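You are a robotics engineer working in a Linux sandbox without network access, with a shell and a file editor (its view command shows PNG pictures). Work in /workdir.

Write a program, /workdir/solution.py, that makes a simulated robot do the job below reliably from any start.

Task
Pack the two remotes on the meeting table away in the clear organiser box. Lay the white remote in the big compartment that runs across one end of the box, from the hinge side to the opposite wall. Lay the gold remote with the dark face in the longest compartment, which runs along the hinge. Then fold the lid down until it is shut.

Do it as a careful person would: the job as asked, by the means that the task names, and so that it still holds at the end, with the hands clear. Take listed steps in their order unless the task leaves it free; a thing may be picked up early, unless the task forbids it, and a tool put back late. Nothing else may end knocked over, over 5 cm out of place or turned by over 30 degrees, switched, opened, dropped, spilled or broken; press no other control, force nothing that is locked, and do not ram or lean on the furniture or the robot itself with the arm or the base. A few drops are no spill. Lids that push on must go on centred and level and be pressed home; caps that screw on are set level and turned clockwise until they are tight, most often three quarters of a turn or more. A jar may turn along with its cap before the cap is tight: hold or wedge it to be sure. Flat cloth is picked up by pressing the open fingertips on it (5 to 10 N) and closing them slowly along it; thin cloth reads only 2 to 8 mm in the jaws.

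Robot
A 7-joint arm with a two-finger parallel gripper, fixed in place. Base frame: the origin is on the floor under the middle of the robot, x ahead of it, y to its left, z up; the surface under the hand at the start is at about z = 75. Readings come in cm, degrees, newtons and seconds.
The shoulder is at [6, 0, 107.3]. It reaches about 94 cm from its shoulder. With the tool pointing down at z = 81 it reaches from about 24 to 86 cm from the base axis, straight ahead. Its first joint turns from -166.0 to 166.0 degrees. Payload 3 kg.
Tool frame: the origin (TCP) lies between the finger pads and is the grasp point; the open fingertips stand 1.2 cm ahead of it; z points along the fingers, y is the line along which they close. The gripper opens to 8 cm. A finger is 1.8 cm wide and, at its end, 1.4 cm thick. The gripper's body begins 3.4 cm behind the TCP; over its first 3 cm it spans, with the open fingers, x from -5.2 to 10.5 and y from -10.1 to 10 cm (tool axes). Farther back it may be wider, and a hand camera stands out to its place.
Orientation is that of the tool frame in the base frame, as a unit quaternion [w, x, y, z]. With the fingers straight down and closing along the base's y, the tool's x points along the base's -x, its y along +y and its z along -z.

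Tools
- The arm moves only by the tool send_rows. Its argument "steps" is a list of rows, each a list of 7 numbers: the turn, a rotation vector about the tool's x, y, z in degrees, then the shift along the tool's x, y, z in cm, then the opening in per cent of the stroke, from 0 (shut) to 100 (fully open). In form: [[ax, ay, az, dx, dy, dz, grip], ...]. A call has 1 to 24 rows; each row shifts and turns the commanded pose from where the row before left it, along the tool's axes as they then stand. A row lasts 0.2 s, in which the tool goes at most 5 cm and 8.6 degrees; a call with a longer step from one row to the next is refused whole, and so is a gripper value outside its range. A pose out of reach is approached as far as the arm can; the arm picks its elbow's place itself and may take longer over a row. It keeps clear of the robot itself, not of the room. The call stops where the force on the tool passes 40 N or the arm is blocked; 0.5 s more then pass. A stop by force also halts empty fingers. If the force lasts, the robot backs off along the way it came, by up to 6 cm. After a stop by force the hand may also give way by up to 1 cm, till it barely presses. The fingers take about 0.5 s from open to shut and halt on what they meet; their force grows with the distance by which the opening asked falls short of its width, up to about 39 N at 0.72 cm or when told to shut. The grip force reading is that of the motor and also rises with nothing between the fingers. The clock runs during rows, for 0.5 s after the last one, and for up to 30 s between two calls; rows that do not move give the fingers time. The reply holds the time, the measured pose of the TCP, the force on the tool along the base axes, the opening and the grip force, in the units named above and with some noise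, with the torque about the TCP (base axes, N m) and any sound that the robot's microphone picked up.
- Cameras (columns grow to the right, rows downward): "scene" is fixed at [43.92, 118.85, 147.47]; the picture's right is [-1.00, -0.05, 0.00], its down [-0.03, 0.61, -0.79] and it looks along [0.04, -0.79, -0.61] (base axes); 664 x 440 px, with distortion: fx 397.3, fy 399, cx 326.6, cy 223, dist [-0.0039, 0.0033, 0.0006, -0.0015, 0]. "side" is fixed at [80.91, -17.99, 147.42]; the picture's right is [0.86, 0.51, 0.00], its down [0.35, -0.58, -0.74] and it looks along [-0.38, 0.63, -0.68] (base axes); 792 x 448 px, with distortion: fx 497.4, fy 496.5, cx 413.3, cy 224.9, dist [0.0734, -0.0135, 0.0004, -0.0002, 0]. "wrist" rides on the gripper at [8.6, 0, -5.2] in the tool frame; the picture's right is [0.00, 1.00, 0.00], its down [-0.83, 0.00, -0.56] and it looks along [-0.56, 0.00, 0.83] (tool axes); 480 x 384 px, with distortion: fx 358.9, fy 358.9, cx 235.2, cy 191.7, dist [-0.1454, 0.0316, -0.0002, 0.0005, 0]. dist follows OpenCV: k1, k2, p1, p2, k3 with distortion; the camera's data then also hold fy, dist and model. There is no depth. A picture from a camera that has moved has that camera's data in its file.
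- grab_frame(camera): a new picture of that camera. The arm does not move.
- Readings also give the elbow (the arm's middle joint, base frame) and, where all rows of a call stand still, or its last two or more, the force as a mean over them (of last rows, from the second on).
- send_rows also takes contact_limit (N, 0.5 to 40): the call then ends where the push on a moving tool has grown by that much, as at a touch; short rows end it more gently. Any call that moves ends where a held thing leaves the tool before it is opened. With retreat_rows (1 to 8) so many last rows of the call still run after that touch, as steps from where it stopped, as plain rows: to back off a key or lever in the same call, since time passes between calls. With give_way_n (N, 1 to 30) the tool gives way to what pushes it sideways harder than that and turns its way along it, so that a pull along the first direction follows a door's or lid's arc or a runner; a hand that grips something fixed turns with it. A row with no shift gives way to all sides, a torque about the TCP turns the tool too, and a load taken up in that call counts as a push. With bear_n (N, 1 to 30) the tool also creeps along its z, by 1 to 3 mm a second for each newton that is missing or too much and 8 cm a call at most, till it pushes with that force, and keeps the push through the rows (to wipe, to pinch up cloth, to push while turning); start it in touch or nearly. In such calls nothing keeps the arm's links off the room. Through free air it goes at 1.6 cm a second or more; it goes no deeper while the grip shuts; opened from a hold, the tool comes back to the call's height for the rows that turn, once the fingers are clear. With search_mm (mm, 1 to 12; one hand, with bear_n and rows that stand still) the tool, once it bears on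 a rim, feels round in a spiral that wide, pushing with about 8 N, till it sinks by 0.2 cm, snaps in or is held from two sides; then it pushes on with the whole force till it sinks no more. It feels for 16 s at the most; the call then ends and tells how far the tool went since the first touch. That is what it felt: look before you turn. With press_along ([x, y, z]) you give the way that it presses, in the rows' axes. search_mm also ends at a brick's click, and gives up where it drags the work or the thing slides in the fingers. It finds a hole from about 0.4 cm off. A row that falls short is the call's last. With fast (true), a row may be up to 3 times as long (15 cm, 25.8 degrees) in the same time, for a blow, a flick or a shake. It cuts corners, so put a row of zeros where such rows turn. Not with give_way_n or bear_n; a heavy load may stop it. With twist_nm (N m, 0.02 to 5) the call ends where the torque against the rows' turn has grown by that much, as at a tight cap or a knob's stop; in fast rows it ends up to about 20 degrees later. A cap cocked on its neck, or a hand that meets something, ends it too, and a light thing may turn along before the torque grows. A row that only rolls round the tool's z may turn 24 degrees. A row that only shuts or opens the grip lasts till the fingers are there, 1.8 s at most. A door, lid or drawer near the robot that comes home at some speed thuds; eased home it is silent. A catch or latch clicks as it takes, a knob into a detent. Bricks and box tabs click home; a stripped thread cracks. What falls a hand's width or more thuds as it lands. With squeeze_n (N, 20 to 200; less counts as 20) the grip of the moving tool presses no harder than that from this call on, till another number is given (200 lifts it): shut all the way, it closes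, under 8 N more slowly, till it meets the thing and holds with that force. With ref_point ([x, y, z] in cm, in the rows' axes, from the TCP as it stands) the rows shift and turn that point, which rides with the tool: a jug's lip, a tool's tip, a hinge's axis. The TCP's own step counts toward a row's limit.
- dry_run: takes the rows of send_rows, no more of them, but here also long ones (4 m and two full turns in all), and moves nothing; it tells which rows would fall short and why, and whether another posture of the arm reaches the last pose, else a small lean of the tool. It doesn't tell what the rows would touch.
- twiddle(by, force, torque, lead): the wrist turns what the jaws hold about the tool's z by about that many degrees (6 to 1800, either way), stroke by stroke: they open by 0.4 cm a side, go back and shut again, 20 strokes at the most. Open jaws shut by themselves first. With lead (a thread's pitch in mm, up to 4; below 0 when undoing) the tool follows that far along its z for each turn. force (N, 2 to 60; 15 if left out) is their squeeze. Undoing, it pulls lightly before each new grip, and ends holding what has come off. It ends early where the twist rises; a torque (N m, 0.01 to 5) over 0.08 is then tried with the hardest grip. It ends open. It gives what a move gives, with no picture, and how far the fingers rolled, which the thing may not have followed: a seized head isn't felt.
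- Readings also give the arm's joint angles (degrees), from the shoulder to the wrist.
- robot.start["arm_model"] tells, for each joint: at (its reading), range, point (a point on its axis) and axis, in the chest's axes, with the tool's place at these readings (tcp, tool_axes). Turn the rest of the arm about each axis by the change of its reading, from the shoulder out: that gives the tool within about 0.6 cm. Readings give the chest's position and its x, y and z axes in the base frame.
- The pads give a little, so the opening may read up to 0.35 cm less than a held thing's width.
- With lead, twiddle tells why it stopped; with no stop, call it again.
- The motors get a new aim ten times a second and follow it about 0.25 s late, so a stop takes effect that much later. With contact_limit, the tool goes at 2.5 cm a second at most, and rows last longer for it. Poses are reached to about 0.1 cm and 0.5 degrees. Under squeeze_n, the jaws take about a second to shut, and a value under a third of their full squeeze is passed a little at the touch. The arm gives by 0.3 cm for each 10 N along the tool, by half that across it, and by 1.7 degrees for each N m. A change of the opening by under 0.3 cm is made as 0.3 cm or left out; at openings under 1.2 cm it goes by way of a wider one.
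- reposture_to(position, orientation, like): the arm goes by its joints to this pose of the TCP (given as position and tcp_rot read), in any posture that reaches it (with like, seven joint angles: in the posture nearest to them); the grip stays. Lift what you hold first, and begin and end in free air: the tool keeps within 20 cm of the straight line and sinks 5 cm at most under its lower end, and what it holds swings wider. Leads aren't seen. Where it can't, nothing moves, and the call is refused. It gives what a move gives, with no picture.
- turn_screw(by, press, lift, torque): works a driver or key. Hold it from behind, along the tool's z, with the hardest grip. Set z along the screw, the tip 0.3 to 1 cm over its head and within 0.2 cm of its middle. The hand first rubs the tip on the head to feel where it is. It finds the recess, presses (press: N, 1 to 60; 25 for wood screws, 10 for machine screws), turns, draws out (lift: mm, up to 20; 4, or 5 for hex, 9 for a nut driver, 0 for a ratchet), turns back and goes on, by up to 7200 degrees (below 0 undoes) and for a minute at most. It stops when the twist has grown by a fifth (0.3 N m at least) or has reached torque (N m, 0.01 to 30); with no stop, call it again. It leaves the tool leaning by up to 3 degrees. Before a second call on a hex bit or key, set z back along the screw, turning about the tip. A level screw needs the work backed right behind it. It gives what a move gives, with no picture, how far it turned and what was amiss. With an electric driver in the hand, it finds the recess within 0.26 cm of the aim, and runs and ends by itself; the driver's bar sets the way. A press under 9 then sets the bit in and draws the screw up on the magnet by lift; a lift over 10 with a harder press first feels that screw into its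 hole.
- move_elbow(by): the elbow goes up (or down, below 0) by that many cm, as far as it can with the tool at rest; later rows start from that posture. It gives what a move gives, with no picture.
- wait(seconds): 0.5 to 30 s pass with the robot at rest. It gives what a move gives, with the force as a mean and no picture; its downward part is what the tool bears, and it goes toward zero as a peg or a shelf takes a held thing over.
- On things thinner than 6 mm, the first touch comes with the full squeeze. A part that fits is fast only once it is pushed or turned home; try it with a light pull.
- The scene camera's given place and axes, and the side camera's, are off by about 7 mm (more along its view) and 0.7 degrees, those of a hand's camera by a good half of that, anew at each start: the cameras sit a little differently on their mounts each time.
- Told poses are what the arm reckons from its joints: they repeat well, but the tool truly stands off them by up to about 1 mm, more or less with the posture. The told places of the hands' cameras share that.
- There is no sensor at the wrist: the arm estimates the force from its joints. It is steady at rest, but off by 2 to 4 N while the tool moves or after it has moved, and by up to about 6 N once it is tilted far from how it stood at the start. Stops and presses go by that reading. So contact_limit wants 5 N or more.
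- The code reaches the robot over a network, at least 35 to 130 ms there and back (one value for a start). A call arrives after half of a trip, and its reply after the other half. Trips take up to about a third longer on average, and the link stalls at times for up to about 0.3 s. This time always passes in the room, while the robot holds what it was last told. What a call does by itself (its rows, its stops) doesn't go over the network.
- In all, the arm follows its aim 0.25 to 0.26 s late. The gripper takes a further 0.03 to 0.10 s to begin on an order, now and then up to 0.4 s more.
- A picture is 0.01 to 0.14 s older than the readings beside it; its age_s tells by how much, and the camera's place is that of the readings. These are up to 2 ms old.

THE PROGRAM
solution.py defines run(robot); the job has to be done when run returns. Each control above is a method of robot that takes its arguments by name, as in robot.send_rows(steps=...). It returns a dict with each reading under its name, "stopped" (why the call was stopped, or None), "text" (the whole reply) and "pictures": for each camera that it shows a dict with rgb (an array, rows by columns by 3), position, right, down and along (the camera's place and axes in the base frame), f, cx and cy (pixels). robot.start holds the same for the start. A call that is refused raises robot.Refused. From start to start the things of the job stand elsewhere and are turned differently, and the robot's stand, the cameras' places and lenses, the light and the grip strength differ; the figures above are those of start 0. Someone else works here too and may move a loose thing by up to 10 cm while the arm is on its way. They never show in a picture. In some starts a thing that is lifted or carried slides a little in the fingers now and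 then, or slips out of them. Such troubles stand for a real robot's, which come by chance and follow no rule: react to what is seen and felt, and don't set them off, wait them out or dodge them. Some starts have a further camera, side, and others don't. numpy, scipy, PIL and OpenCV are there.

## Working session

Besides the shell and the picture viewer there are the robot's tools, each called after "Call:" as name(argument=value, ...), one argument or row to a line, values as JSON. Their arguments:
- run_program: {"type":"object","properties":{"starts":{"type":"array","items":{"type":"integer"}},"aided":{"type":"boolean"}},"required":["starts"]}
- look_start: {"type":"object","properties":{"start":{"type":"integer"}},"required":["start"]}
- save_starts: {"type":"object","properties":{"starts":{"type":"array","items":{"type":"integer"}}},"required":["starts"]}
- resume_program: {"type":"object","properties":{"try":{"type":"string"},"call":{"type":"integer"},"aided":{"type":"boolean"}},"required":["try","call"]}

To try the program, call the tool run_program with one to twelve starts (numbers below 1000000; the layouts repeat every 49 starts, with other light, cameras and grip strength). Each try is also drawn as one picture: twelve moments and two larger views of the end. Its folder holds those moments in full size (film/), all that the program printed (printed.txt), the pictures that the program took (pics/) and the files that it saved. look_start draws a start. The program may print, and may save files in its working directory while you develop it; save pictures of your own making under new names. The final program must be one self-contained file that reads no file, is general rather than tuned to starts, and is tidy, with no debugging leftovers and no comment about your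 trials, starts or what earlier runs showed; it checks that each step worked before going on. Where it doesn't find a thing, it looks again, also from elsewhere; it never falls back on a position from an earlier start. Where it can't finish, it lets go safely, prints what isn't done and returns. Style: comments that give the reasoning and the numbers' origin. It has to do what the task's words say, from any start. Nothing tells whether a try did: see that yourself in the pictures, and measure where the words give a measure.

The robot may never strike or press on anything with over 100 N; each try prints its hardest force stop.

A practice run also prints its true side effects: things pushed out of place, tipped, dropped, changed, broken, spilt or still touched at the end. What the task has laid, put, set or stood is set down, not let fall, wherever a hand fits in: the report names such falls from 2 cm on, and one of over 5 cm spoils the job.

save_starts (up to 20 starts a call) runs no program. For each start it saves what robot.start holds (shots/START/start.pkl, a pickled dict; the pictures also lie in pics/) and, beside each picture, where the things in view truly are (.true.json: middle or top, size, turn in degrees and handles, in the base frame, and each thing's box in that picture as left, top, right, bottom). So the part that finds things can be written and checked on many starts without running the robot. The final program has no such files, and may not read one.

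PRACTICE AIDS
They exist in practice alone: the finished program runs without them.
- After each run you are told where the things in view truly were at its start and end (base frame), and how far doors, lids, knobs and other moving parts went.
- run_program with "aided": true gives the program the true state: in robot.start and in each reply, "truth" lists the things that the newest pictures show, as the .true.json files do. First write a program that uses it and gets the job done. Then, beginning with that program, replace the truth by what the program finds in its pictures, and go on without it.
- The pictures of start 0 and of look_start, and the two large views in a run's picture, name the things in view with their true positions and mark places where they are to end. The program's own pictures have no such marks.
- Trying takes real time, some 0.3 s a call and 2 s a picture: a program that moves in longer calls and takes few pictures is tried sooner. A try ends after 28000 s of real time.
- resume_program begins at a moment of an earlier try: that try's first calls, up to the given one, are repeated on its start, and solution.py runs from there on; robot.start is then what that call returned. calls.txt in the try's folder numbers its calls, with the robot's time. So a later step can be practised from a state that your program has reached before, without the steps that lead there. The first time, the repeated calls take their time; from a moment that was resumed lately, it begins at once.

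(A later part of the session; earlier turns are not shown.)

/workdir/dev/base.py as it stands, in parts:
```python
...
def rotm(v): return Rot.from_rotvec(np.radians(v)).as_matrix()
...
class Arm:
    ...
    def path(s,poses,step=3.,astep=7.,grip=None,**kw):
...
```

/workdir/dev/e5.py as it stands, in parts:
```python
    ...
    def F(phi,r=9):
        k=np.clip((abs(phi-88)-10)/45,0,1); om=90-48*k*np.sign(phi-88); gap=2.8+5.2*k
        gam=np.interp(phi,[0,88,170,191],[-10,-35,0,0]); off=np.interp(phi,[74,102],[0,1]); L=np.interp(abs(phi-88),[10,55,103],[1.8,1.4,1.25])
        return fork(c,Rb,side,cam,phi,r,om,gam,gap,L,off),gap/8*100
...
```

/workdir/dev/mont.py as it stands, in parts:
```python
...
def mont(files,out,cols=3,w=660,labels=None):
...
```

View /workdir/start0/pics/000_scene.png

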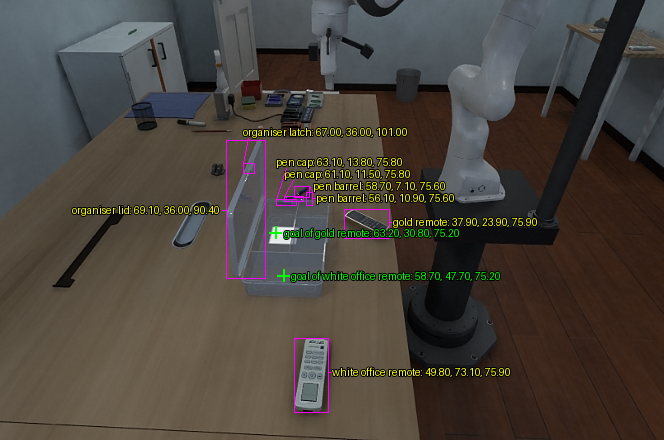

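View /workdir/start0/pics/000_side.png

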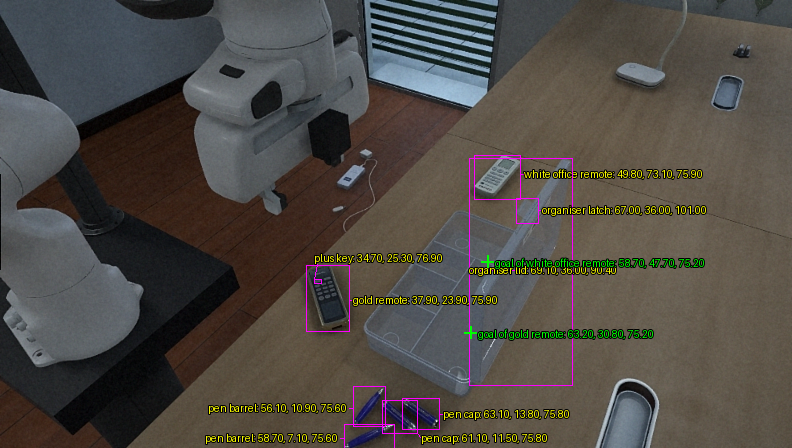

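View /workdir/start0/pics/000_wrist.png

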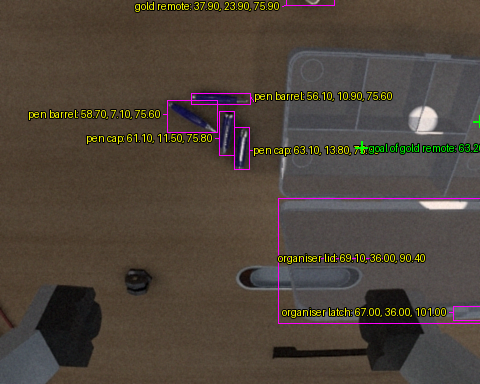

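```bash
cd /workdir; ls runs/008_start30 runs/008_start30/pics runs/008_start30/film; cat runs/008_start30/printed.txt | cut -c1-260 | head -50; cat dev/pk.py dev/mont.py dev/vis.py dev/lay.py dev/tab.py
```

```text
runs/008_start30:
calls.txt
film
film.png
pics
printed.txt
solution.py
w0.pkl
w1.pkl
w2.pkl
w3.pkl
w4.pkl
w5.pkl

runs/008_start30/film:
00_0s.png
01_8s.png
02_19s.png
03_29s.png
04_37s.png
05_46s.png
06_58s.png
07_69s.png
08_80s.png
09_95s.png
10_105s.png
11_113s.png

runs/008_start30/pics:
000_scene.json
000_scene.png
000_side.json
000_side.png
000_wrist.json
000_wrist.png
006_scene.json
006_scene.png
007_wrist.json
007_wrist.png
009_wrist.json
009_wrist.png
016_scene.json
016_scene.png
023_scene.json
023_scene.png
024_wrist.json
024_wrist.png
025_side.json
025_side.png
033_wrist.json
033_wrist.png
038_wrist.json
038_wrist.png
039_scene.json
039_scene.png
057_wrist.json
057_wrist.png
081_scene.json
081_scene.png
082_side.json
082_side.png
in [68.97, 14.25, 89.98] [-0.9, -1.6, 0.8] lid 86.0 [68.8, 31.0, 80.3] [0.0, 1.0, 0.0] [58.7, 42.7, 75.2] [63.2, 25.8, 75.2] [9.9, 33.0, -10.6, 105.3, 72.3, 66.9, -137.6]
101.0 [70.62, 14.32, 89.71] [-1.1, -0.9, -0.7] lid 104.4 [68.7, 31.0, 80.3] [0.01, 1.0, 0.0] [58.7, 42.8, 75.2] [63.0, 25.8, 75.2] [8.4, 39.5, -11.7, 96.3, 71.4, 76.7, -121.6]
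116.0 [72.35, 14.95, 89.14] [-1.3, -1.0, 0.2] lid 123.1 [68.3, 30.9, 80.3] [0.03, 1.0, 0.0] [58.6, 42.9, 75.2] [62.5, 25.9, 75.2] [9.2, 38.9, -10.7, 98.9, 79.6, 69.5, -104.9]
131.0 [74.04, 15.97, 88.11] [-1.5, -0.5, 0.5] lid 139.4 [67.7, 30.9, 80.3] [0.06, 1.0, 0.0] [58.4, 43.2, 75.2] [61.8, 26.1, 75.2] [14.1, 38.0, -11.3, 100.4, 82.8, 56.0, -86.6]
146.0 [75.78, 16.96, 86.28] [-0.8, 0.0, -0.5] lid 153.2 [67.3, 31.1, 80.3] [0.07, 1.0, 0.0] [58.1, 43.5, 75.2] [61.3, 26.3, 75.2] [19.5, 40.8, -13.6, 96.9, 78.0, 46.7, -65.5]
161.0 [77.02, 16.96, 84.38] [0.9, 0.0, 0.2] lid 164.5 [67.2, 31.1, 80.3] [0.08, 1.0, 0.0] [58.0, 43.5, 75.2] [61.2, 26.4, 75.2] [19.8, 46.3, -15.9, 90.4, 74.6, 51.9, -51.9]
176.0 [77.75, 16.95, 82.01] [0.5, -1.4, -0.4] lid 176.4 [67.0, 31.2, 80.3] [0.08, 1.0, 0.0] [58.0, 43.6, 75.2] [61.0, 26.4, 75.2] [18.1, 53.2, -16.9, 80.8, 68.4, 60.6, -36.7]
191.0 [77.85, 16.97, 79.7] [0.7, 0.5, -0.6] lid 186.8 [66.9, 31.2, 80.3] [0.08, 1.0, 0.0] [57.8, 43.7, 75.2] [60.9, 26.6, 75.2] [14.5, 63.1, -17.1, 65.5, 62.0, 74.5, -20.2]
out [77.89, 13.92, 79.75] [0.4, 0.3, -0.2] lid 186.6 [67.7, 28.9, 80.3] [0.13, 0.99, 0.0] [59.2, 41.8, 75.2] [61.4, 24.5, 75.2] [12.3, 62.8, -17.4, 65.8, 61.1, 76.0, -21.7]
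up [77.86, 13.95, 93.77] [0.6, 0.3, -1.0] lid 192.6 [61.2, 29.5, 80.7] [0.22, 0.98, 0.01] [54.0, 43.2, 75.7] [54.6, 25.7, 75.5] [13.9, 49.4, -20.2, 69.8, 57.8, 83.1, -15.3]
STOP stopped in row 5: the force on the tool passed its limit at 40 N (the readings are from after the stop); the commanded pose is now the measured one
STOP stopped in row 3: the force on the tool passed its limit at 46 N (the readings are from after the stop); the commanded pose is now the measured one
grip p [35.72, 37.07, 81.66] F [1.1, -1.0, 6.8] w 0.0 16.1 q [68.4, 17.6, -15.2, 142.0, 8.8, 20.8, 12.5]
80.0 [63.2, 25.8, 80.01] [0.5, -0.1, 0.9] lid 191.9 [55.8, 32.0, 80.3] [0.33, 0.94, 0.0] [50.2, 46.4, 75.2] [48.8, 29.0, 75.2] [36.4, 37.5, -12.3, 108.7, 12.9, 35.3, -73.6]
      [27.3, 18.8, 0.9] 0 0.0
79.7 [63.19, 25.78, 79.67] [0.5, 0.3, 0.9] lid 191.9 [55.8, 32.0, 80.3] [0.33, 0.94, 0.0] [50.2, 46.4, 75.2] [48.8, 29.0, 75.2] [36.2, 37.8, -12.1, 108.6, 12.8, 34.9, -74.1]
      [27.3, 18.8, 0.9] 0 0.0
79.4 [63.21, 25.78, 79.47] [0.4, 0.5, 1.0] lid 191.9 [55.8, 32.0, 80.3] [0.33, 0.94, 0.0] [50.2, 46.4, 75.2] [48.8, 29.0, 75.2] [36.1, 38.1, -12.0, 108.5, 12.9, 34.7, -74.1]
      [27.3, 18.8, 0.9] 0 0.0
79.10000000000001 [63.23, 25.83, 79.09] [0.6, 0.5, 0.3] lid 191.9 [55.8, 32.0, 80.3] [0.33, 0.94, 0.0] [50.2, 46.4, 75.2] [48.8, 29.0, 75.2] [35.7, 38.4, -11.5, 108.6, 13.3, 33.9, -74.6]
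      [27.3, 18.8, 0.9] 0 0.0
78.80000000000001 [63.2, 25.79, 78.77] [0.2, 0.4, 0.4] lid 191.9 [55.8, 32.0, 80.3] [0.33, 0.94, 0.0] [50.2, 46.4, 75.2] [48.8, 29.0, 75.2] [36.0, 38.9, -11.8, 108.3, 13.1, 34.1, -73.8]
      [27.3, 18.8, 0.9] 0 0.0
78.50000000000001 [63.19, 25.79, 78.73] [-1.7, -0.2, 3.7] lid 191.9 [55.8, 32.0, 80.3] [0.33, 0.94, 0.0] [50.2, 46.4, 75.2] [48.8, 29.0, 75.2] [35.7, 39.0, -11.5, 108.3, 13.1, 34.1, -74.3]
      [27.3, 18.8, 0.9] 0 0.0
78.20000000000002 [63.22, 25.84, 78.62] [-1.0, -0.2, 11.2] lid 191.9 [55.8, 32.0, 80.3] [0.33, 0.94, 0.0] [50.3, 46.4, 75.2] [48.8, 29.0, 75.2] [35.5, 39.2, -11.4, 108.2, 13.1, 33.9, -74.4]
      [27.3, 18.8, 0.9] 0 0.0
5.0 p [63.27, 25.81, 78.77] F [0.0, 0.7, 1.8] w 5.03 0.1 q [35.4, 39.0, -11.2, 108.1, 13.1, 34.2, -74.4]
      [27.3, 18.8, 0.9]
5.3 p [63.27, 25.8, 78.79] F [-0.1, 0.0, 0.6] w 5.33 0.0 q [35.3, 39.0, -11.2, 108.1, 13.1, 34.3, -74.4]
      [27.3, 18.8, 0.9]
5.6 p [63.28, 25.8, 78.75] F [0.4, 0.1, 1.6] w 5.62 0.0 q [35.2, 39.0, -11.2, 108.0, 13.2, 34.4, -74.5]
      [27.3, 18.8, 0.9]
6 p [63.29, 25.8, 78.8] F [0.0, -0.2, 0.8] w 6.0 0.0 q [35.5, 38.9, -11.4, 108.2, 12.9, 34.0, -74.2]
      [27.3, 18.8, 0.9]
up [63.17, 25.8, 86.16] [0.7, 0.0, -1.5] lid 191.9 [53.3, 32.2, 80.3] [0.36, 0.93, 0.0] [48.1, 46.7, 75.2] [46.3, 29.4, 75.2] [36.5, 30.2, -12.8, 109.9, 9.9, 40.8, -72.2]
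under [77.91, 16.93, 79.69] [-0.5, -0.5, -0.7] lid 191.9 [53.3, 32.2, 80.3] [0.36, 0.93, 0.0] [48.1, 46.7, 75.2] [46.3, 29.4, 75.2] [9.8, 62.1, -9.2, 65.8, 55.1, 71.5, -18.5]
176.0 [77.73, 16.94, 82.06] [0.7, -0.2, -0.3] lid 191.9 [53.3, 32.2, 80.3] [0.36, 0.93, 0.0] [48.1, 46.7, 75.2] [46.3, 29.4, 75.2] [11.2, 52.0, -7.2, 81.2, 60.9, 56.6, -34.5]
161.0 [76.97, 17.12, 84.28] [1.0, -0.7, 0.9] lid 191.9 [53.3, 32.2, 80.3] [0.36, 0.93, 0.0] [48.1, 46.7, 75.2] [46.3, 29.4, 75.2] [11.1, 45.1, -4.4, 90.9, 67.0, 46.6, -49.8]
146.0 [75.78, 16.88, 86.44] [-0.2, -0.1, -0.2] lid 191.9 [53.3, 32.2, 80.3] [0.36, 0.93, 0.0] [48.1, 46.7, 75.2] [46.3, 29.4, 75.2] [9.9, 39.8, -1.9, 97.3, 71.4, 42.1, -64.2]
131.0 [74.12, 15.96, 88.16] [1.2, -0.9, -0.7] lid 191.9 [53.3, 32.2, 80.3] [0.36, 0.93, 0.0] [48.1, 46.7, 75.2] [46.3, 29.4, 75.2] [4.6, 37.4, 0.0, 100.5, 77.4, 51.2, -85.7]
116.0 [72.3, 14.94, 89.12] [-0.2, 0.2, 0.5] lid 191.9 [53.3, 32.2, 80.3] [0.36, 0.93, 0.0] [48.1, 46.7, 75.2] [46.3, 29.4, 75.2] [-0.7, 38.2, 1.5, 99.4, 73.5, 63.9, -103.6]
101.0 [70.62, 14.32, 89.67] [1.1, 0.4, -0.9] lid 191.9 [53.3, 32.2, 80.3] [0.36, 0.93, 0.0] [48.1, 46.7, 75.2] [46.3, 29.4, 75.2] [-2.2, 38.6, 1.6, 97.1, 64.7, 70.8, -119.8]
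86.0 [68.91, 14.37, 90.01] [1.2, 1.1, 1.1] lid 191.9 [53.3, 32.2, 80.3] [0.36, 0.93, 0.0] [48.1, 46.7, 75.2] [46.3, 29.4, 75.2] [-1.6, 32.5, 2.8, 105.8, 66.8, 62.1, -136.4]
slid [68.64, 14.19, 95.99] [0.6, 0.3, -1.0] lid 191.9 [53.3, 32.2, 80.3] [0.36, 0.93, 0.0] [48.1, 46.7, 75.2] [46.3, 29.4, 75.2] [-1.6, 25.7, 2.4, 107.3, 64.1, 64.4, -130.8]
66.0 [64.28, 14.54, 95.39] [-0.2, -0.9, -0.1] lid 191.9 [53.3, 32.2, 80.3] [0.36, 0.93, 0.0] [48.1, 46.7, 75.2] [46.3, 29.4, 75.2] [-4.4, 21.7, 4.8, 115.6, 67.3, 65.9, -159.5]
46.0 [59.99, 15.82, 93.25] [0.4, 0.0, 0.5] lid 191.9 [53.3, 32.2, 80.3] [0.36, 0.93, 0.0] [48.1, 46.7, 75.2] [46.3, 29.4, 75.2] [-2.1, 18.5, 6.0, 120.6, 57.1, 62.1, -180.2]
26.0 [56.15, 16.89, 89.47] [0.3, -0.9, 0.4] lid 191.9 [53.3, 32.2, 80.3] [0.36, 0.93, 0.0] [48.1, 46.7, 75.2] [46.3, 29.4, 75.2] [1.2, 14.7, 8.8, 130.7, 56.4, 46.4, -198.7]
6.0 [53.97, 16.95, 84.6] [0.6, 0.5, -0.2] lid 191.9 [53.3, 32.2, 80.3] [0.36, 0.93, 0.0] [48.1, 46.7, 75.2] [46.3, 29.4, 75.2] [-53.1, 38.2, 65.2, 142.0, 39.1, 10.0, -208.4]
off [53.96, 16.67, 84.45] [-0.1, 1.2, 0.3] lid 191.9 [53.3, 32.2, 80.3] [0.36, 0.93, 0.0] [48.1, 46.7, 75.2] [46.3, 29.4, 75.2] [-54.3, 39.4, 65.4, 142.5, 35.4, 9.3, -206.0]
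import sys,pickle,cv2
from mont import mont
run=sys.argv[1]; names=sys.argv[4:]
mont([pickle.load(open(f'{run}/{n}.pkl','rb'))['rgb'][:,:,::-1].copy() for n in names],'/workdir/dev/m1.png',int(sys.argv[2]),int(sys.argv[3]),names)
import sys,cv2,numpy as np
def mont(files,out,cols=3,w=660,labels=None):
    ims=[]
    for i,f in enumerate(files):
        im=cv2.imread(f) if isinstance(f,str) else f
        im=cv2.resize(im,(w,int(im.shape[0]*w/im.shape[1])),interpolation=cv2.INTER_AREA if w<im.shape[1] else cv2.INTER_CUBIC)
        cv2.putText(im,labels[i] if labels else (f[-30:] if isinstance(f,str) else str(i)),(4,14),0,0.5,(0,255,255),1)
        ims.append(im)
    h=max(i.shape[0] for i in ims)
    ims=[np.pad(i,((0,h-i.shape[0]),(0,0),(0,0))) for i in ims]
    while len(ims)%cols: ims.append(np.zeros_like(ims[0]))
    cv2.imwrite(out,np.vstack([np.hstack(ims[i:i+cols]) for i in range(0,len(ims),cols)]))
if __name__=='__main__':
    mont(sys.argv[4:],sys.argv[1],int(sys.argv[2]),int(sys.argv[3]))
import numpy as np, cv2, pickle
from base import *
def project(d,P):
    P=np.asarray(P,float)-d['position']; z=P@d['along']; x=P@d['right']/z; y=P@d['down']/z
    k1,k2,p1,p2,k3=d['dist']; r2=x*x+y*y; g=1+r2*(k1+r2*(k2+r2*k3))
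    return np.stack([d['f']*(x*g+2*p1*x*y+p2*(r2+2*x*x))+d['cx'], d['fy']*(y*g+p1*(r2+2*y*y)+2*p2*x*y)+d['cy']],-1)
def rect(d,c,Rb,z,ur,vr,s):
    u,v=np.meshgrid(np.arange(*ur,1/s),np.arange(*vr,1/s),indexing='ij')
    P=c+np.stack([u,v,np.full_like(u,z)],-1)@Rb.T; m=project(d,P).astype('f4')
    return cv2.remap(d['rgb'],m[...,0],m[...,1],cv2.INTER_CUBIC)[:,:,::-1].copy()
from tab import *
def boxpose(T):
    L=T["organiser's left compartment"]; a=np.radians(L['yaw']+90)
    u=np.array([np.cos(a),np.sin(a)]); v=np.array([-u[1],u[0]])
    p=np.array(T['organiser lid']['pivot'][:2])
    return p-10.35*u,a,u,v
if __name__=='__main__':
  for s in range(49):
    T=truth(s); c,a,u,v=boxpose(T); o=f'{s:2d} box {c.round(1)} {np.degrees(a):4.0f} sh({(np.array([6,0])-c)@u:5.1f},{(np.array([6,0])-c)@v:5.1f})'
    for n in('white office remote','gold remote'):
        p=np.array(T[n]['centre'][:2]); ax=T[n]['yaw']+90
        rad=np.degrees(np.arctan2(p[1],p[0]-6))
        o+=f' | uv({(p-c)@u:5.1f},{(p-c)@v:5.1f}) ax{(ax-np.degrees(a)+90)%180-90:4.0f} r{np.hypot(p[0]-6,p[1]):5.1f} off{(ax-rad+90)%180-90:4.0f}'
    print(o)
import json,glob,pickle,os
import numpy as np
def truth(s):
    T={}
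    for f in glob.glob(f'/workdir/shots/{s}/pics/*.true.json'):
        for t in json.load(open(f))['things']:
            T.setdefault(t['name'],t)
    return T
if __name__=='__main__':
  for s in range(60):
    T=truth(s); d=pickle.load(open(f'/workdir/shots/{s}/start.pkl','rb'))
    g=lambda n,*k:[T[n].get(x) for x in k] if n in T else None
    print(s,'W',g('white office remote','centre','yaw','size'),'G',g('gold remote','centre','yaw','size'),'\n   L',g("organiser's left compartment",'top','yaw','size'),'B',g("organiser's long back compartment",'top','size'),'lid',g('organiser lid','pivot','now'),'latch',g('organiser latch','now'),'\n   ',d['position'],d['chest position'],list(d['pictures']), [k for k in T if k not in('white office remote','gold remote',"organiser's left compartment","organiser's long back compartment",'organiser lid','organiser latch')])
```

```bash
cd /workdir; python3 dev/pk.py runs/008_start30 3 640 w0 w1 w2; cp dev/m1.png dev/m2.png; ls runs/008_start30/pics/*scene*.png
```

```text
runs/008_start30/pics/000_scene.png
runs/008_start30/pics/006_scene.png
runs/008_start30/pics/016_scene.png
runs/008_start30/pics/023_scene.png
runs/008_start30/pics/039_scene.png
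runs/008_start30/pics/081_scene.png
```

View /workdir/dev/m2.png

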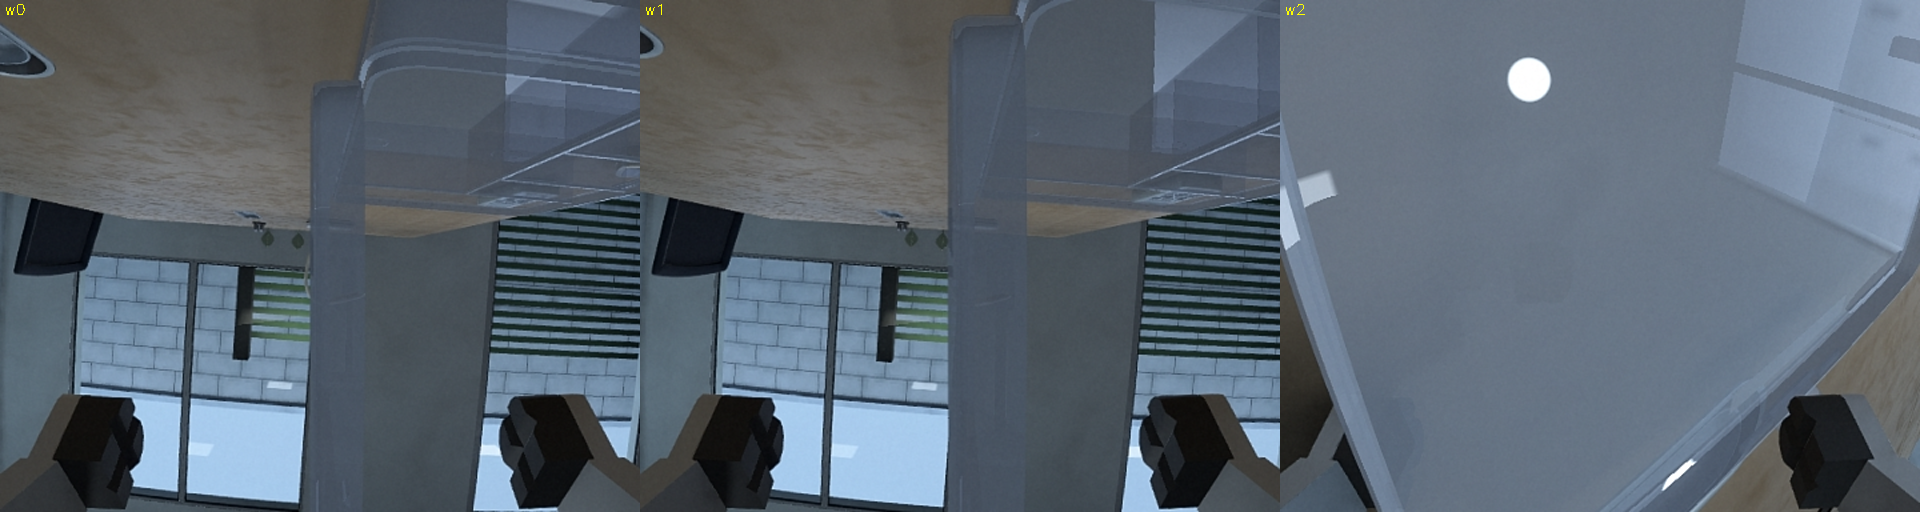

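```bash
cd /workdir; python3 - <<'E'
import cv2,sys
sys.path.insert(0,'dev')
from mont import mont
r='runs/008_start30/pics/'
ims=[cv2.imread(r+f) for f in ('006_scene.png','016_scene.png','023_scene.png')]
ims=[i[60:330,120:400] for i in ims]
s=cv2.imread(r+'025_side.png')
mont(ims+[s],'dev/m1.png',2,800,['006','016','023','025 side'])
E
```

```text
(no output)
```

View /workdir/dev/m1.png

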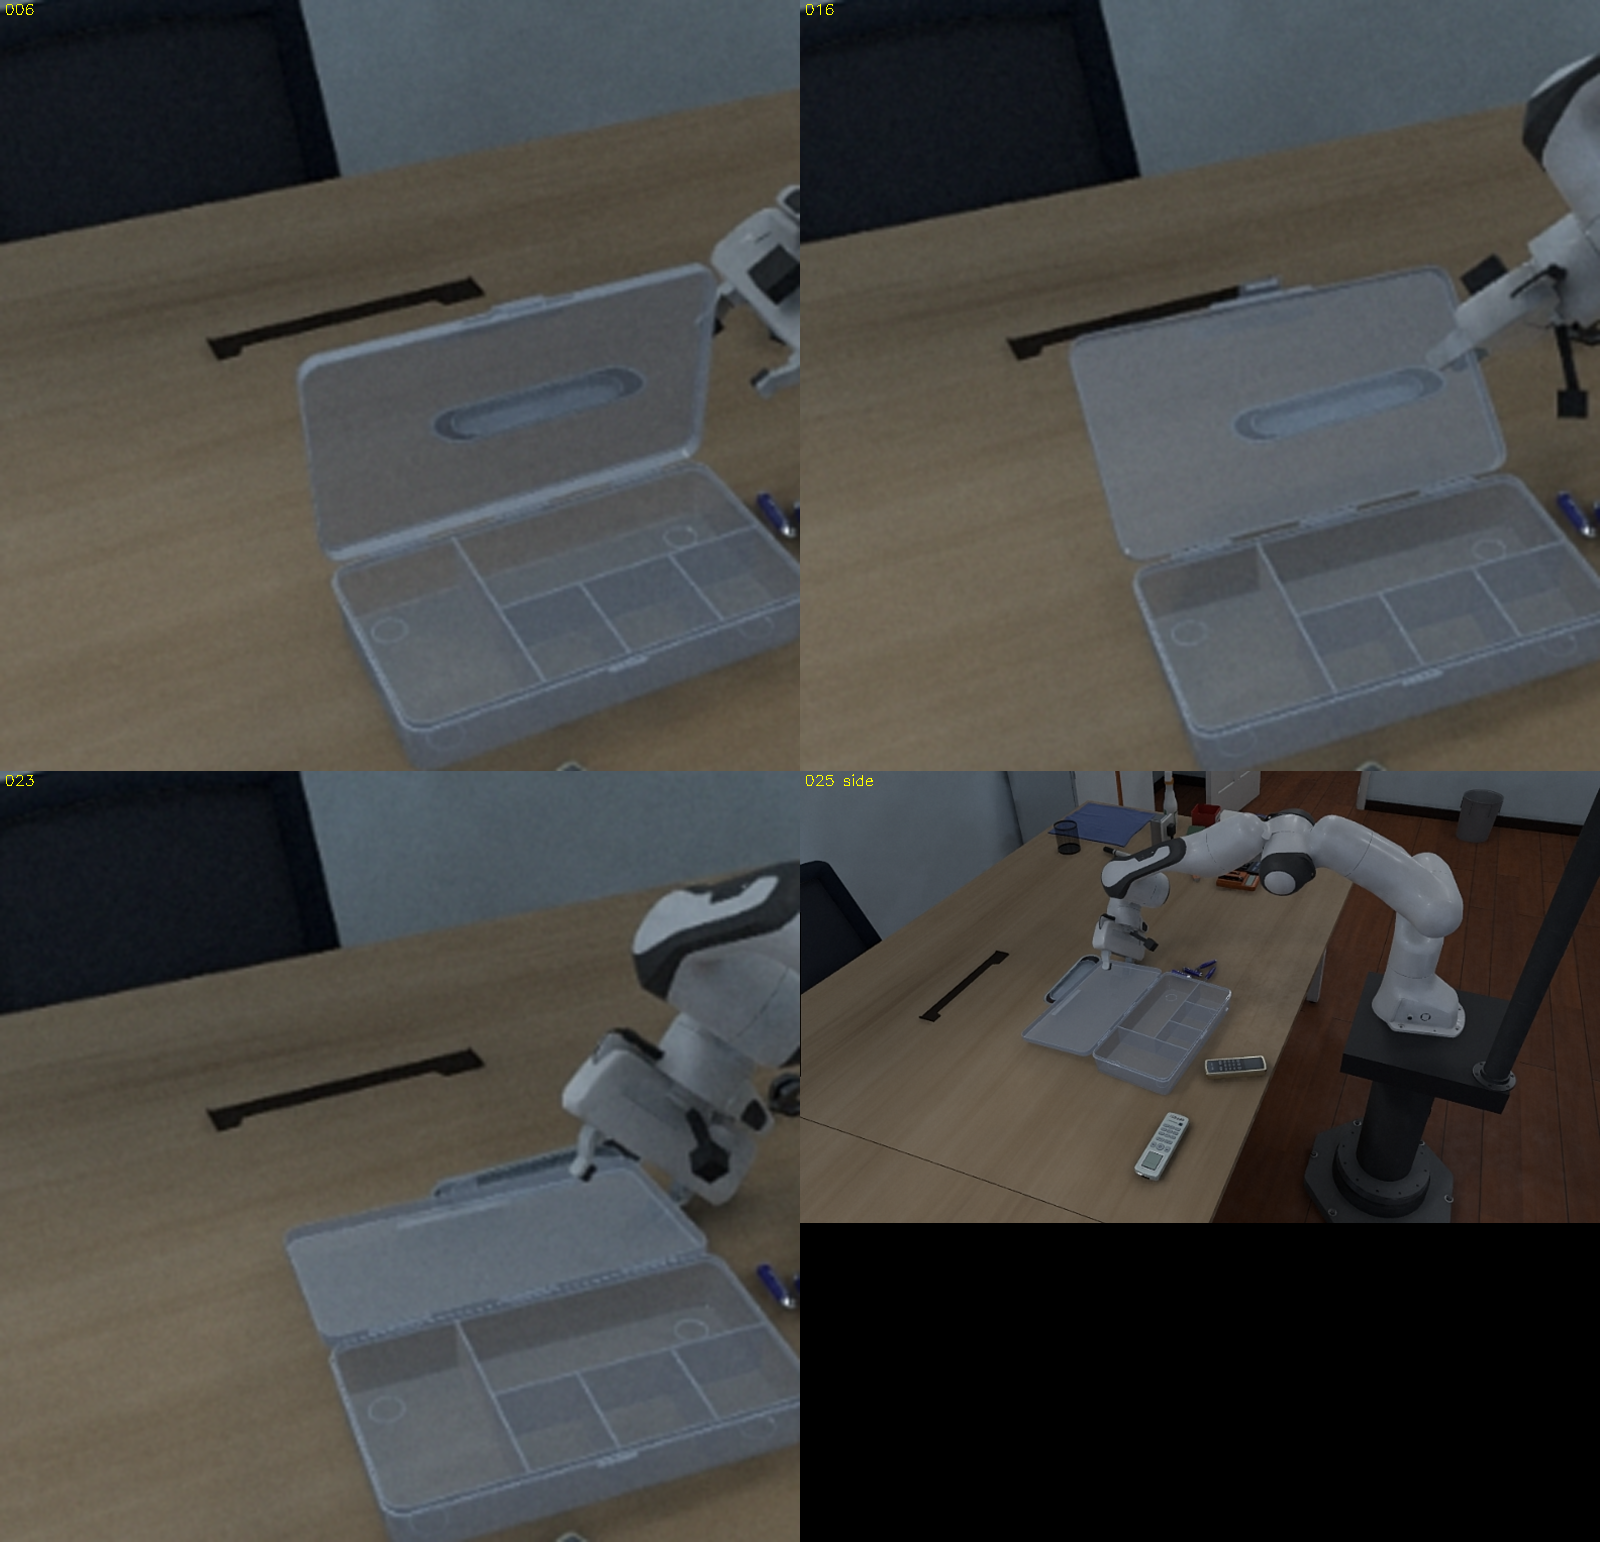

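```bash
cd /workdir/dev; python3 lay.py; cat > opt1.py <<'E'
import numpy as np, sys
from scipy.optimize import minimize
from base import rotm
# tool pts (x,y,z) z forward
def hand(w):
    body=[(sx*x,sy*y,-zb) for x,y,zb in [(1.8,9.2,3.45),(1.3,10.05,4.3),(2.3,9.5,4.6),(2.0,10.1,6),(3.2,8.5,7),(2.2,10.1,9),(3.2,8,11)] for sx in(1,-1) for sy in (1,-1)]
    body+=[(-5.2,sy*1.8,-zb) for sy in(1,-1) for zb in(4.5,9.3)]+[(x,sy*1.7,-zb) for x,zb in[(7.3,3.7),(9.7,5),(11.2,7.3)] for sy in(1,-1)]
    fin=lambda sy:[(sx*hw,sy*(w/2+t),z) for sx in(1,-1) for hw,t,z in[(.9,0,1.2),(.9,1.4,1.2),(.9,1.45,.6),(.9,1.5,0),(.9,1.6,-.6),(1,2.1,-1.4),(1.05,2.6,-2.15),(1.05,2.6,-3.4)]]
    return np.array(body),np.array(fin(1)+fin(-1))
def solve(beta,ml,mb,ov=1.3,dep=0.0,x0=None,cam=1):
    # remote frame: a (towards far end), b, n(up). tool z = -n cos(beta) + a sin(beta); camera towards far end
    body,fin=hand(5.2); body=body*[cam,1,1]
    def poses(x):
        th,s,ps=x[3:6]
        Rr=rotm([0,0,90-th])@rotm([0,s,0])@rotm([ps,0,0])
        z=-Rr[:,2]*np.cos(np.radians(beta))+Rr[:,0]*np.sin(np.radians(beta)); xx=Rr[:,0]*np.cos(np.radians(beta))+Rr[:,2]*np.sin(np.radians(beta))
        Rt=np.c_[xx,np.cross(z,xx),z]
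        padc=x[:3]+Rr@[-6.85+ov-0.9,0,0.35+dep]  # pad centre, 0.3 ahead of the TCP
        return Rr,Rt,padc-0.3*z
    C=np.array([(a*6.6,b*2.3,c*.85) for a in(1,-1) for b in(1,-1) for c in(1,-1)])
    def cons(x):
        Rr,Rt,p=poses(x); Bp=p+body@Rt.T; F=p+fin@Rt.T; Q=x[:3]+C@Rr.T
        o=[11.7-0.07*(Bp[:,2]-80.3)-Bp[:,0]-ml, Bp[:,2]-80.5-mb, np.maximum(F[:,2]-80.35,F[:,0]-0.0)-mb, Q[:,2]-75.2, Q[:,0]-mb, 9.6-mb-Q[:,0]]
        return np.concatenate(o)
    best=None; rng=np.random.default_rng(0)
    for k in range(25):
        x=np.array([4.7,-5,79.5,rng.uniform(-20,20),rng.uniform(15,35),rng.uniform(-30,30)])
        r=minimize(lambda x:x[2]+1e-3*(x[1]+5)**2,x,constraints=dict(type='ineq',fun=cons),method='SLSQP')
        if cons(r.x).min()>-1e-3 and (best is None or r.fun<best.fun): best=r
    if best is None: return None
    Rr,Rt,p=poses(best.x); return best.x.round(1),p.round(2),Rt[:,2].round(2)
if __name__=='__main__':
  for ml,mb in((0.1,0.05),(0.6,0.25),(1.0,0.3)):
    for beta in(0,20,35,50,65):
        r=solve(beta,ml,mb); print(ml,mb,beta,None if r is None else (f'fall {r[0][2]-76.1:.2f}',*r))
E
python3 opt1.py
```

```text
 0 box [58.4 36. ]    0 sh(-52.4,-36.0) | uv( -8.6, 37.1) ax  88 r 85.2 off  29 | uv(-20.5,-12.1) ax -38 r 39.9 off -75
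 1 box [58.4 31. ]    0 sh(-52.4,-31.0) | uv(  1.2, 31.1) ax  42 r 82.0 off  -7 | uv(-18.8,-22.3) ax  24 r 34.7 off   9
 2 box [58.4 31. ]    0 sh(-52.4,-31.0) | uv(  4.0, 32.9) ax  12 r 85.2 off -37 | uv(-21.3,-18.8) ax  30 r 33.4 off   9
 3 box [58.4 36. ]    0 sh(-52.4,-36.0) | uv(  4.2, 25.6) ax   5 r 83.7 off -42 | uv(-23.5, 19.9) ax  65 r 62.9 off   2
 4 box [58.4 31. ]    0 sh(-52.4,-31.0) | uv( -5.5, 35.3) ax  45 r 81.2 off -10 | uv(-20.1, 15.4) ax  22 r 56.5 off -33
 5 box [63.4 31. ]    0 sh(-57.4,-31.0) | uv(-19.4, 29.0) ax  76 r 71.0 off  18 | uv(-17.3,  5.2) ax  59 r 54.0 off  17
 6 box [53.4 26. ]    0 sh(-47.4,-26.0) | uv(-15.9, 43.3) ax -11 r 76.1 off -77 | uv(-18.6, 10.0) ax -88 r 46.1 off  41
 7 box [53.4 36. ]    0 sh(-47.4,-36.0) | uv(  8.8, 31.4) ax  36 r 87.8 off -14 | uv(-20.0,-20.4) ax -53 r 31.5 off -83
 8 box [53.4 31. ]    0 sh(-47.4,-31.0) | uv( -4.4, 41.7) ax  14 r 84.5 off -45 | uv(-22.6,-23.2) ax  19 r 26.0 off   2
 9 box [54.8 35. ]   45 sh(-59.2,  9.8) | uv( 15.5, 32.5) ax -56 r 78.1 off -73 | uv(-18.7, 21.7) ax -36 r 42.2 off -52
10 box [58.4 31. ]    0 sh(-52.4,-31.0) | uv( -8.0, 32.5) ax  63 r 77.5 off   8 | uv(-18.1, 14.5) ax  49 r 57.0 off  -4
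11 box [68.9 20.9]   45 sh(-59.2, 29.7) | uv( 19.0, 37.8) ax  68 r 78.7 off  62 | uv(-15.1, 17.1) ax -83 r 45.9 off -67
12 box [47.7 42. ]   45 sh(-59.2, -0.2) | uv(  8.2, 47.0) ax   2 r 82.3 off -33 | uv(-18.5, 16.7) ax  70 r 44.0 off  47
13 box [58.4 26. ]    0 sh(-52.4,-26.0) | uv( -4.6, 36.8) ax  14 r 78.9 off -39 | uv(-22.8, 15.3) ax -21 r 50.8 off -75
14 box [63.4 26. ]    0 sh(-57.4,-26.0) | uv(-17.5, 37.6) ax -78 r 75.1 off  44 | uv(-22.7, 13.9) ax  69 r 52.9 off  20
15 box [54.  53.4]   90 sh(-53.4, 48.0) | uv( 21.1, 39.3) ax   6 r 75.0 off  13 | uv(-25.7, -3.7) ax -90 r 58.7 off -28
16 box [58.4 36. ]    0 sh(-52.4,-36.0) | uv( 19.4, 12.0) ax  56 r 86.4 off  22 | uv(-17.4,  4.2) ax -71 r 53.3 off  60
17 box [58.4 36. ]    0 sh(-52.4,-36.0) | uv( 10.8, 22.8) ax -14 r 86.3 off -57 | uv(-22.2,-17.6) ax -86 r 35.4 off  63
18 box [58.4 26. ]    0 sh(-52.4,-26.0) | uv(-12.1, 44.4) ax -54 r 81.1 off  66 | uv(-19.3,-22.4) ax  87 r 33.3 off  81
19 box [58.4 31. ]    0 sh(-52.4,-31.0) | uv( -4.1, 43.5) ax  36 r 88.8 off -21 | uv(-14.0, -2.4) ax -87 r 47.9 off  56
20 box [58.4 31. ]    0 sh(-52.4,-31.0) | uv( 12.5, 29.7) ax  62 r 88.9 off  19 | uv(-18.6, 20.6) ax  14 r 61.7 off -43
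21 box [53.4 31. ]    0 sh(-47.4,-31.0) | uv(  3.9, 40.3) ax  72 r 87.8 off  18 | uv(-15.5, -3.3) ax -78 r 42.2 off  61
22 box [58.4 31. ]    0 sh(-52.4,-31.0) | uv(-21.3, 37.8) ax  47 r 75.5 off -19 | uv(-18.3, 13.1) ax   9 r 55.7 off -43
23 box [68.9 20.9]   45 sh(-59.2, 29.7) | uv(  0.7, 46.7) ax -90 r 62.3 off  74 | uv(-24.2,  7.6) ax  78 r 41.4 off -70
24 box [58.4 31. ]    0 sh(-52.4,-31.0) | uv( 17.8, 15.8) ax  73 r 84.4 off  39 | uv(-21.1, 14.0) ax   1 r 54.8 off -54
25 box [22.9 59.7]   45 sh(-54.1,-30.3) | uv( -7.1, 21.3) ax   5 r 69.8 off -43 | uv(-24.8,-20.3) ax  72 r 31.0 off  53
26 box [53.4 31. ]    0 sh(-47.4,-31.0) | uv(-16.7, 34.7) ax -31 r 72.5 off  84 | uv(-16.8,  4.4) ax  66 r 46.8 off  17
27 box [ 66.8 -23. ]  -45 sh(-59.2,-26.7) | uv( -8.2, 46.5) ax  57 r 89.2 off   2 | uv(-18.8, -6.1) ax  82 r 45.4 off  55
28 box [ 26.  -53.4]  270 sh(-53.4,-20.0) | uv(-11.7, 33.5) ax -16 r 67.8 off -68 | uv(-22.9, -9.6) ax  24 r 32.2 off   5
29 box [53.4 31. ]    0 sh(-47.4,-31.0) | uv(-15.1, 15.5) ax  83 r 56.6 off  28 | uv(-18.7, -4.1) ax -45 r 39.3 off -88
30 box [58.4 31. ]    0 sh(-52.4,-31.0) | uv(-14.2, 30.9) ax  88 r 72.7 off  30 | uv(-20.5,  5.8) ax  27 r 48.7 off -22
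31 box [ 26.  -58.4]  270 sh(-58.4,-20.0) | uv(-12.0, 36.0) ax  -1 r 72.8 off -51 | uv(-23.6,-20.2) ax  88 r 34.8 off  88
32 box [58.4 26. ]    0 sh(-52.4,-26.0) | uv(-17.4, 36.6) ax  37 r 71.7 off -24 | uv(-17.8, -1.6) ax -63 r 42.3 off  82
33 box [54.  53.4]   90 sh(-53.4, 48.0) | uv( 23.6, 33.0) ax -71 r 78.5 off -60 | uv(-21.2, 19.1) ax  30 r 43.3 off  72
34 box [54.8 27.9]   45 sh(-54.2, 14.8) | uv( 11.0, 44.8) ax -80 r 71.8 off  75 | uv(-14.6,-21.4) ax  86 r 53.7 off -52
35 box [58.4 36. ]    0 sh(-52.4,-36.0) | uv( -5.8, 42.2) ax  59 r 91.0 off  -0 | uv(-21.0,-12.5) ax -90 r 39.2 off  53
36 box [63.4 26. ]    0 sh(-57.4,-26.0) | uv( 18.4, 10.7) ax -52 r 84.2 off -78 | uv(-20.4,-10.0) ax  69 r 40.3 off  46
37 box [58.4 26. ]    0 sh(-52.4,-26.0) | uv(-19.3, 14.5) ax -22 r 52.3 off -73 | uv(-21.5, -5.5) ax  72 r 37.1 off  38
38 box [63.4 36. ]    0 sh(-57.4,-36.0) | uv(-16.8, 30.6) ax -78 r 78.0 off  43 | uv(-19.4,-14.8) ax  59 r 43.5 off  30
39 box [58.4 31. ]    0 sh(-52.4,-31.0) | uv(-18.0, 42.3) ax -90 r 81.0 off  25 | uv(-19.8,-18.9) ax  87 r 34.8 off  67
40 box [58.4 31. ]    0 sh(-52.4,-31.0) | uv(-20.7, 19.8) ax -23 r 59.9 off -81 | uv(-24.2,  5.8) ax  86 r 46.4 off  33
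41 box [61.8 42.1]   45 sh(-69.2,  9.7) | uv( -9.2, 48.4) ax -29 r 71.4 off -62 | uv(-24.9,-15.5) ax  74 r 50.9 off -76
42 box [44.  53.4]   90 sh(-53.4, 38.0) | uv( 18.0, 35.3) ax  68 r 71.5 off  70 | uv(-17.4,-13.2) ax -89 r 62.6 off -34
43 box [58.4 31. ]    0 sh(-52.4,-31.0) | uv(-22.2, 20.9) ax  29 r 60.0 off -31 | uv(-18.7,  5.5) ax -59 r 49.7 off  74
44 box [58.4 31. ]    0 sh(-52.4,-31.0) | uv(-11.0, 38.0) ax  78 r 80.5 off  19 | uv(-19.1, 20.3) ax -77 r 61.2 off  46
45 box [58.4 36. ]    0 sh(-52.4,-36.0) | uv(  4.6, 24.3) ax -28 r 83.0 off -75 | uv(-18.4,-21.0) ax  14 r 37.2 off -10
46 box [58.4 31. ]    0 sh(-52.4,-31.0) | uv( 16.4, 10.5) ax  79 r 80.3 off  48 | uv(-22.7,-17.9) ax -55 r 32.5 off -79
47 box [61.8 27.9]   45 sh(-59.2, 19.7) | uv(  2.1, 44.8) ax -71 r 66.2 off  87 | uv(-19.8,-16.4) ax -38 r 53.4 off   5
48 box [58.4 36. ]    0 sh(-52.4,-36.0) | uv(-18.1, 26.0) ax -35 r 70.9 off  84 | uv(-25.3, -1.0) ax -72 r 44.3 off  56
0.1 0.05 0 ('fall 3.00', array([  3.3,  -5. ,  79.1,  -7.6,  19.9, -24.2]), array([  3.79, -10.85,  81.81]), array([ 0.45, -0.25, -0.86]))
0.1 0.05 20 ('fall 2.90', array([  5. ,  -5. ,  79. ,   9.1,  18.9, -27.3]), array([  3.74, -10.9 ,  81.7 ]), array([ 0.43, -0.02, -0.9 ]))
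0.1 0.05 35 ('fall 2.90', array([ 4.8, -5. , 79. , 25.8, 24.5, -9.6]), array([  2.19, -10.16,  82.33]), array([ 0.2 ,  0.11, -0.97]))
0.1 0.05 50 ('fall 2.70', array([ 4.8, -5. , 78.8, 24.9, 24.3, -2.1]), array([  2.31, -10.31,  82.  ]), array([ 0.2 ,  0.38, -0.9 ]))
0.1 0.05 65 ('fall 2.50', array([ 4.9, -5. , 78.6, 22.1, 19.9,  8.8]), array([  2.62, -10.74,  81.29]), array([ 0.21,  0.68, -0.7 ]))
0.6 0.25 0 ('fall 3.40', array([  3.3,  -5. ,  79.5,  -5.9,  23.8, -26.6]), array([  3.57, -10.66,  82.65]), array([ 0.48, -0.31, -0.82]))
0.6 0.25 20 ('fall 3.40', array([  3.4,  -5. ,  79.5,  -7.6,  22. , -32. ]), array([  3.87, -10.87,  82.43]), array([ 0.49,  0.08, -0.87]))
0.6 0.25 35 ('fall 3.50', array([  4.7,  -5. ,  79.6,   7.9,  23.3, -33.7]), array([  3.59, -10.79,  82.7 ]), array([ 0.49,  0.19, -0.85]))
0.6 0.25 50 ('fall 3.50', array([  4.8,  -5. ,  79.6,  23.2,  27.3, -18.8]), array([  2.4 , -10.17,  83.13]), array([ 0.35,  0.29, -0.89]))
0.6 0.25 65 ('fall 3.20', array([  4.8,  -5. ,  79.3,  24.1,  26.8, -11. ]), array([  2.36, -10.25,  82.76]), array([ 0.33,  0.54, -0.78]))
1.0 0.3 0 ('fall 3.60', array([  3.3,  -5. ,  79.7,  -5.6,  24.8, -29.1]), array([  3.51, -10.62,  82.88]), array([ 0.52, -0.32, -0.79]))
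1.0 0.3 20 ('fall 3.60', array([  3.3,  -5. ,  79.7,  -6. ,  23.8, -32.8]), array([  3.55, -10.79,  82.79]), array([ 0.51,  0.05, -0.86]))
1.0 0.3 35 ('fall 3.70', array([  3.3,  -5. ,  79.8,  -6.3,  24.7, -36.7]), array([  3.54, -10.82,  83.04]), array([ 0.46,  0.3 , -0.84]))
1.0 0.3 50 ('fall 3.80', array([  4.8,  -5. ,  79.9,  22.3,  28.4, -25.4]), array([  2.45, -10.14,  83.48]), array([ 0.41,  0.26, -0.87]))
1.0 0.3 65 ('fall 3.80', array([  4.8,  -5. ,  79.9,  22.4,  28.8, -24.8]), array([  2.45, -10.18,  83.51]), array([ 0.4 ,  0.5 , -0.77]))
```

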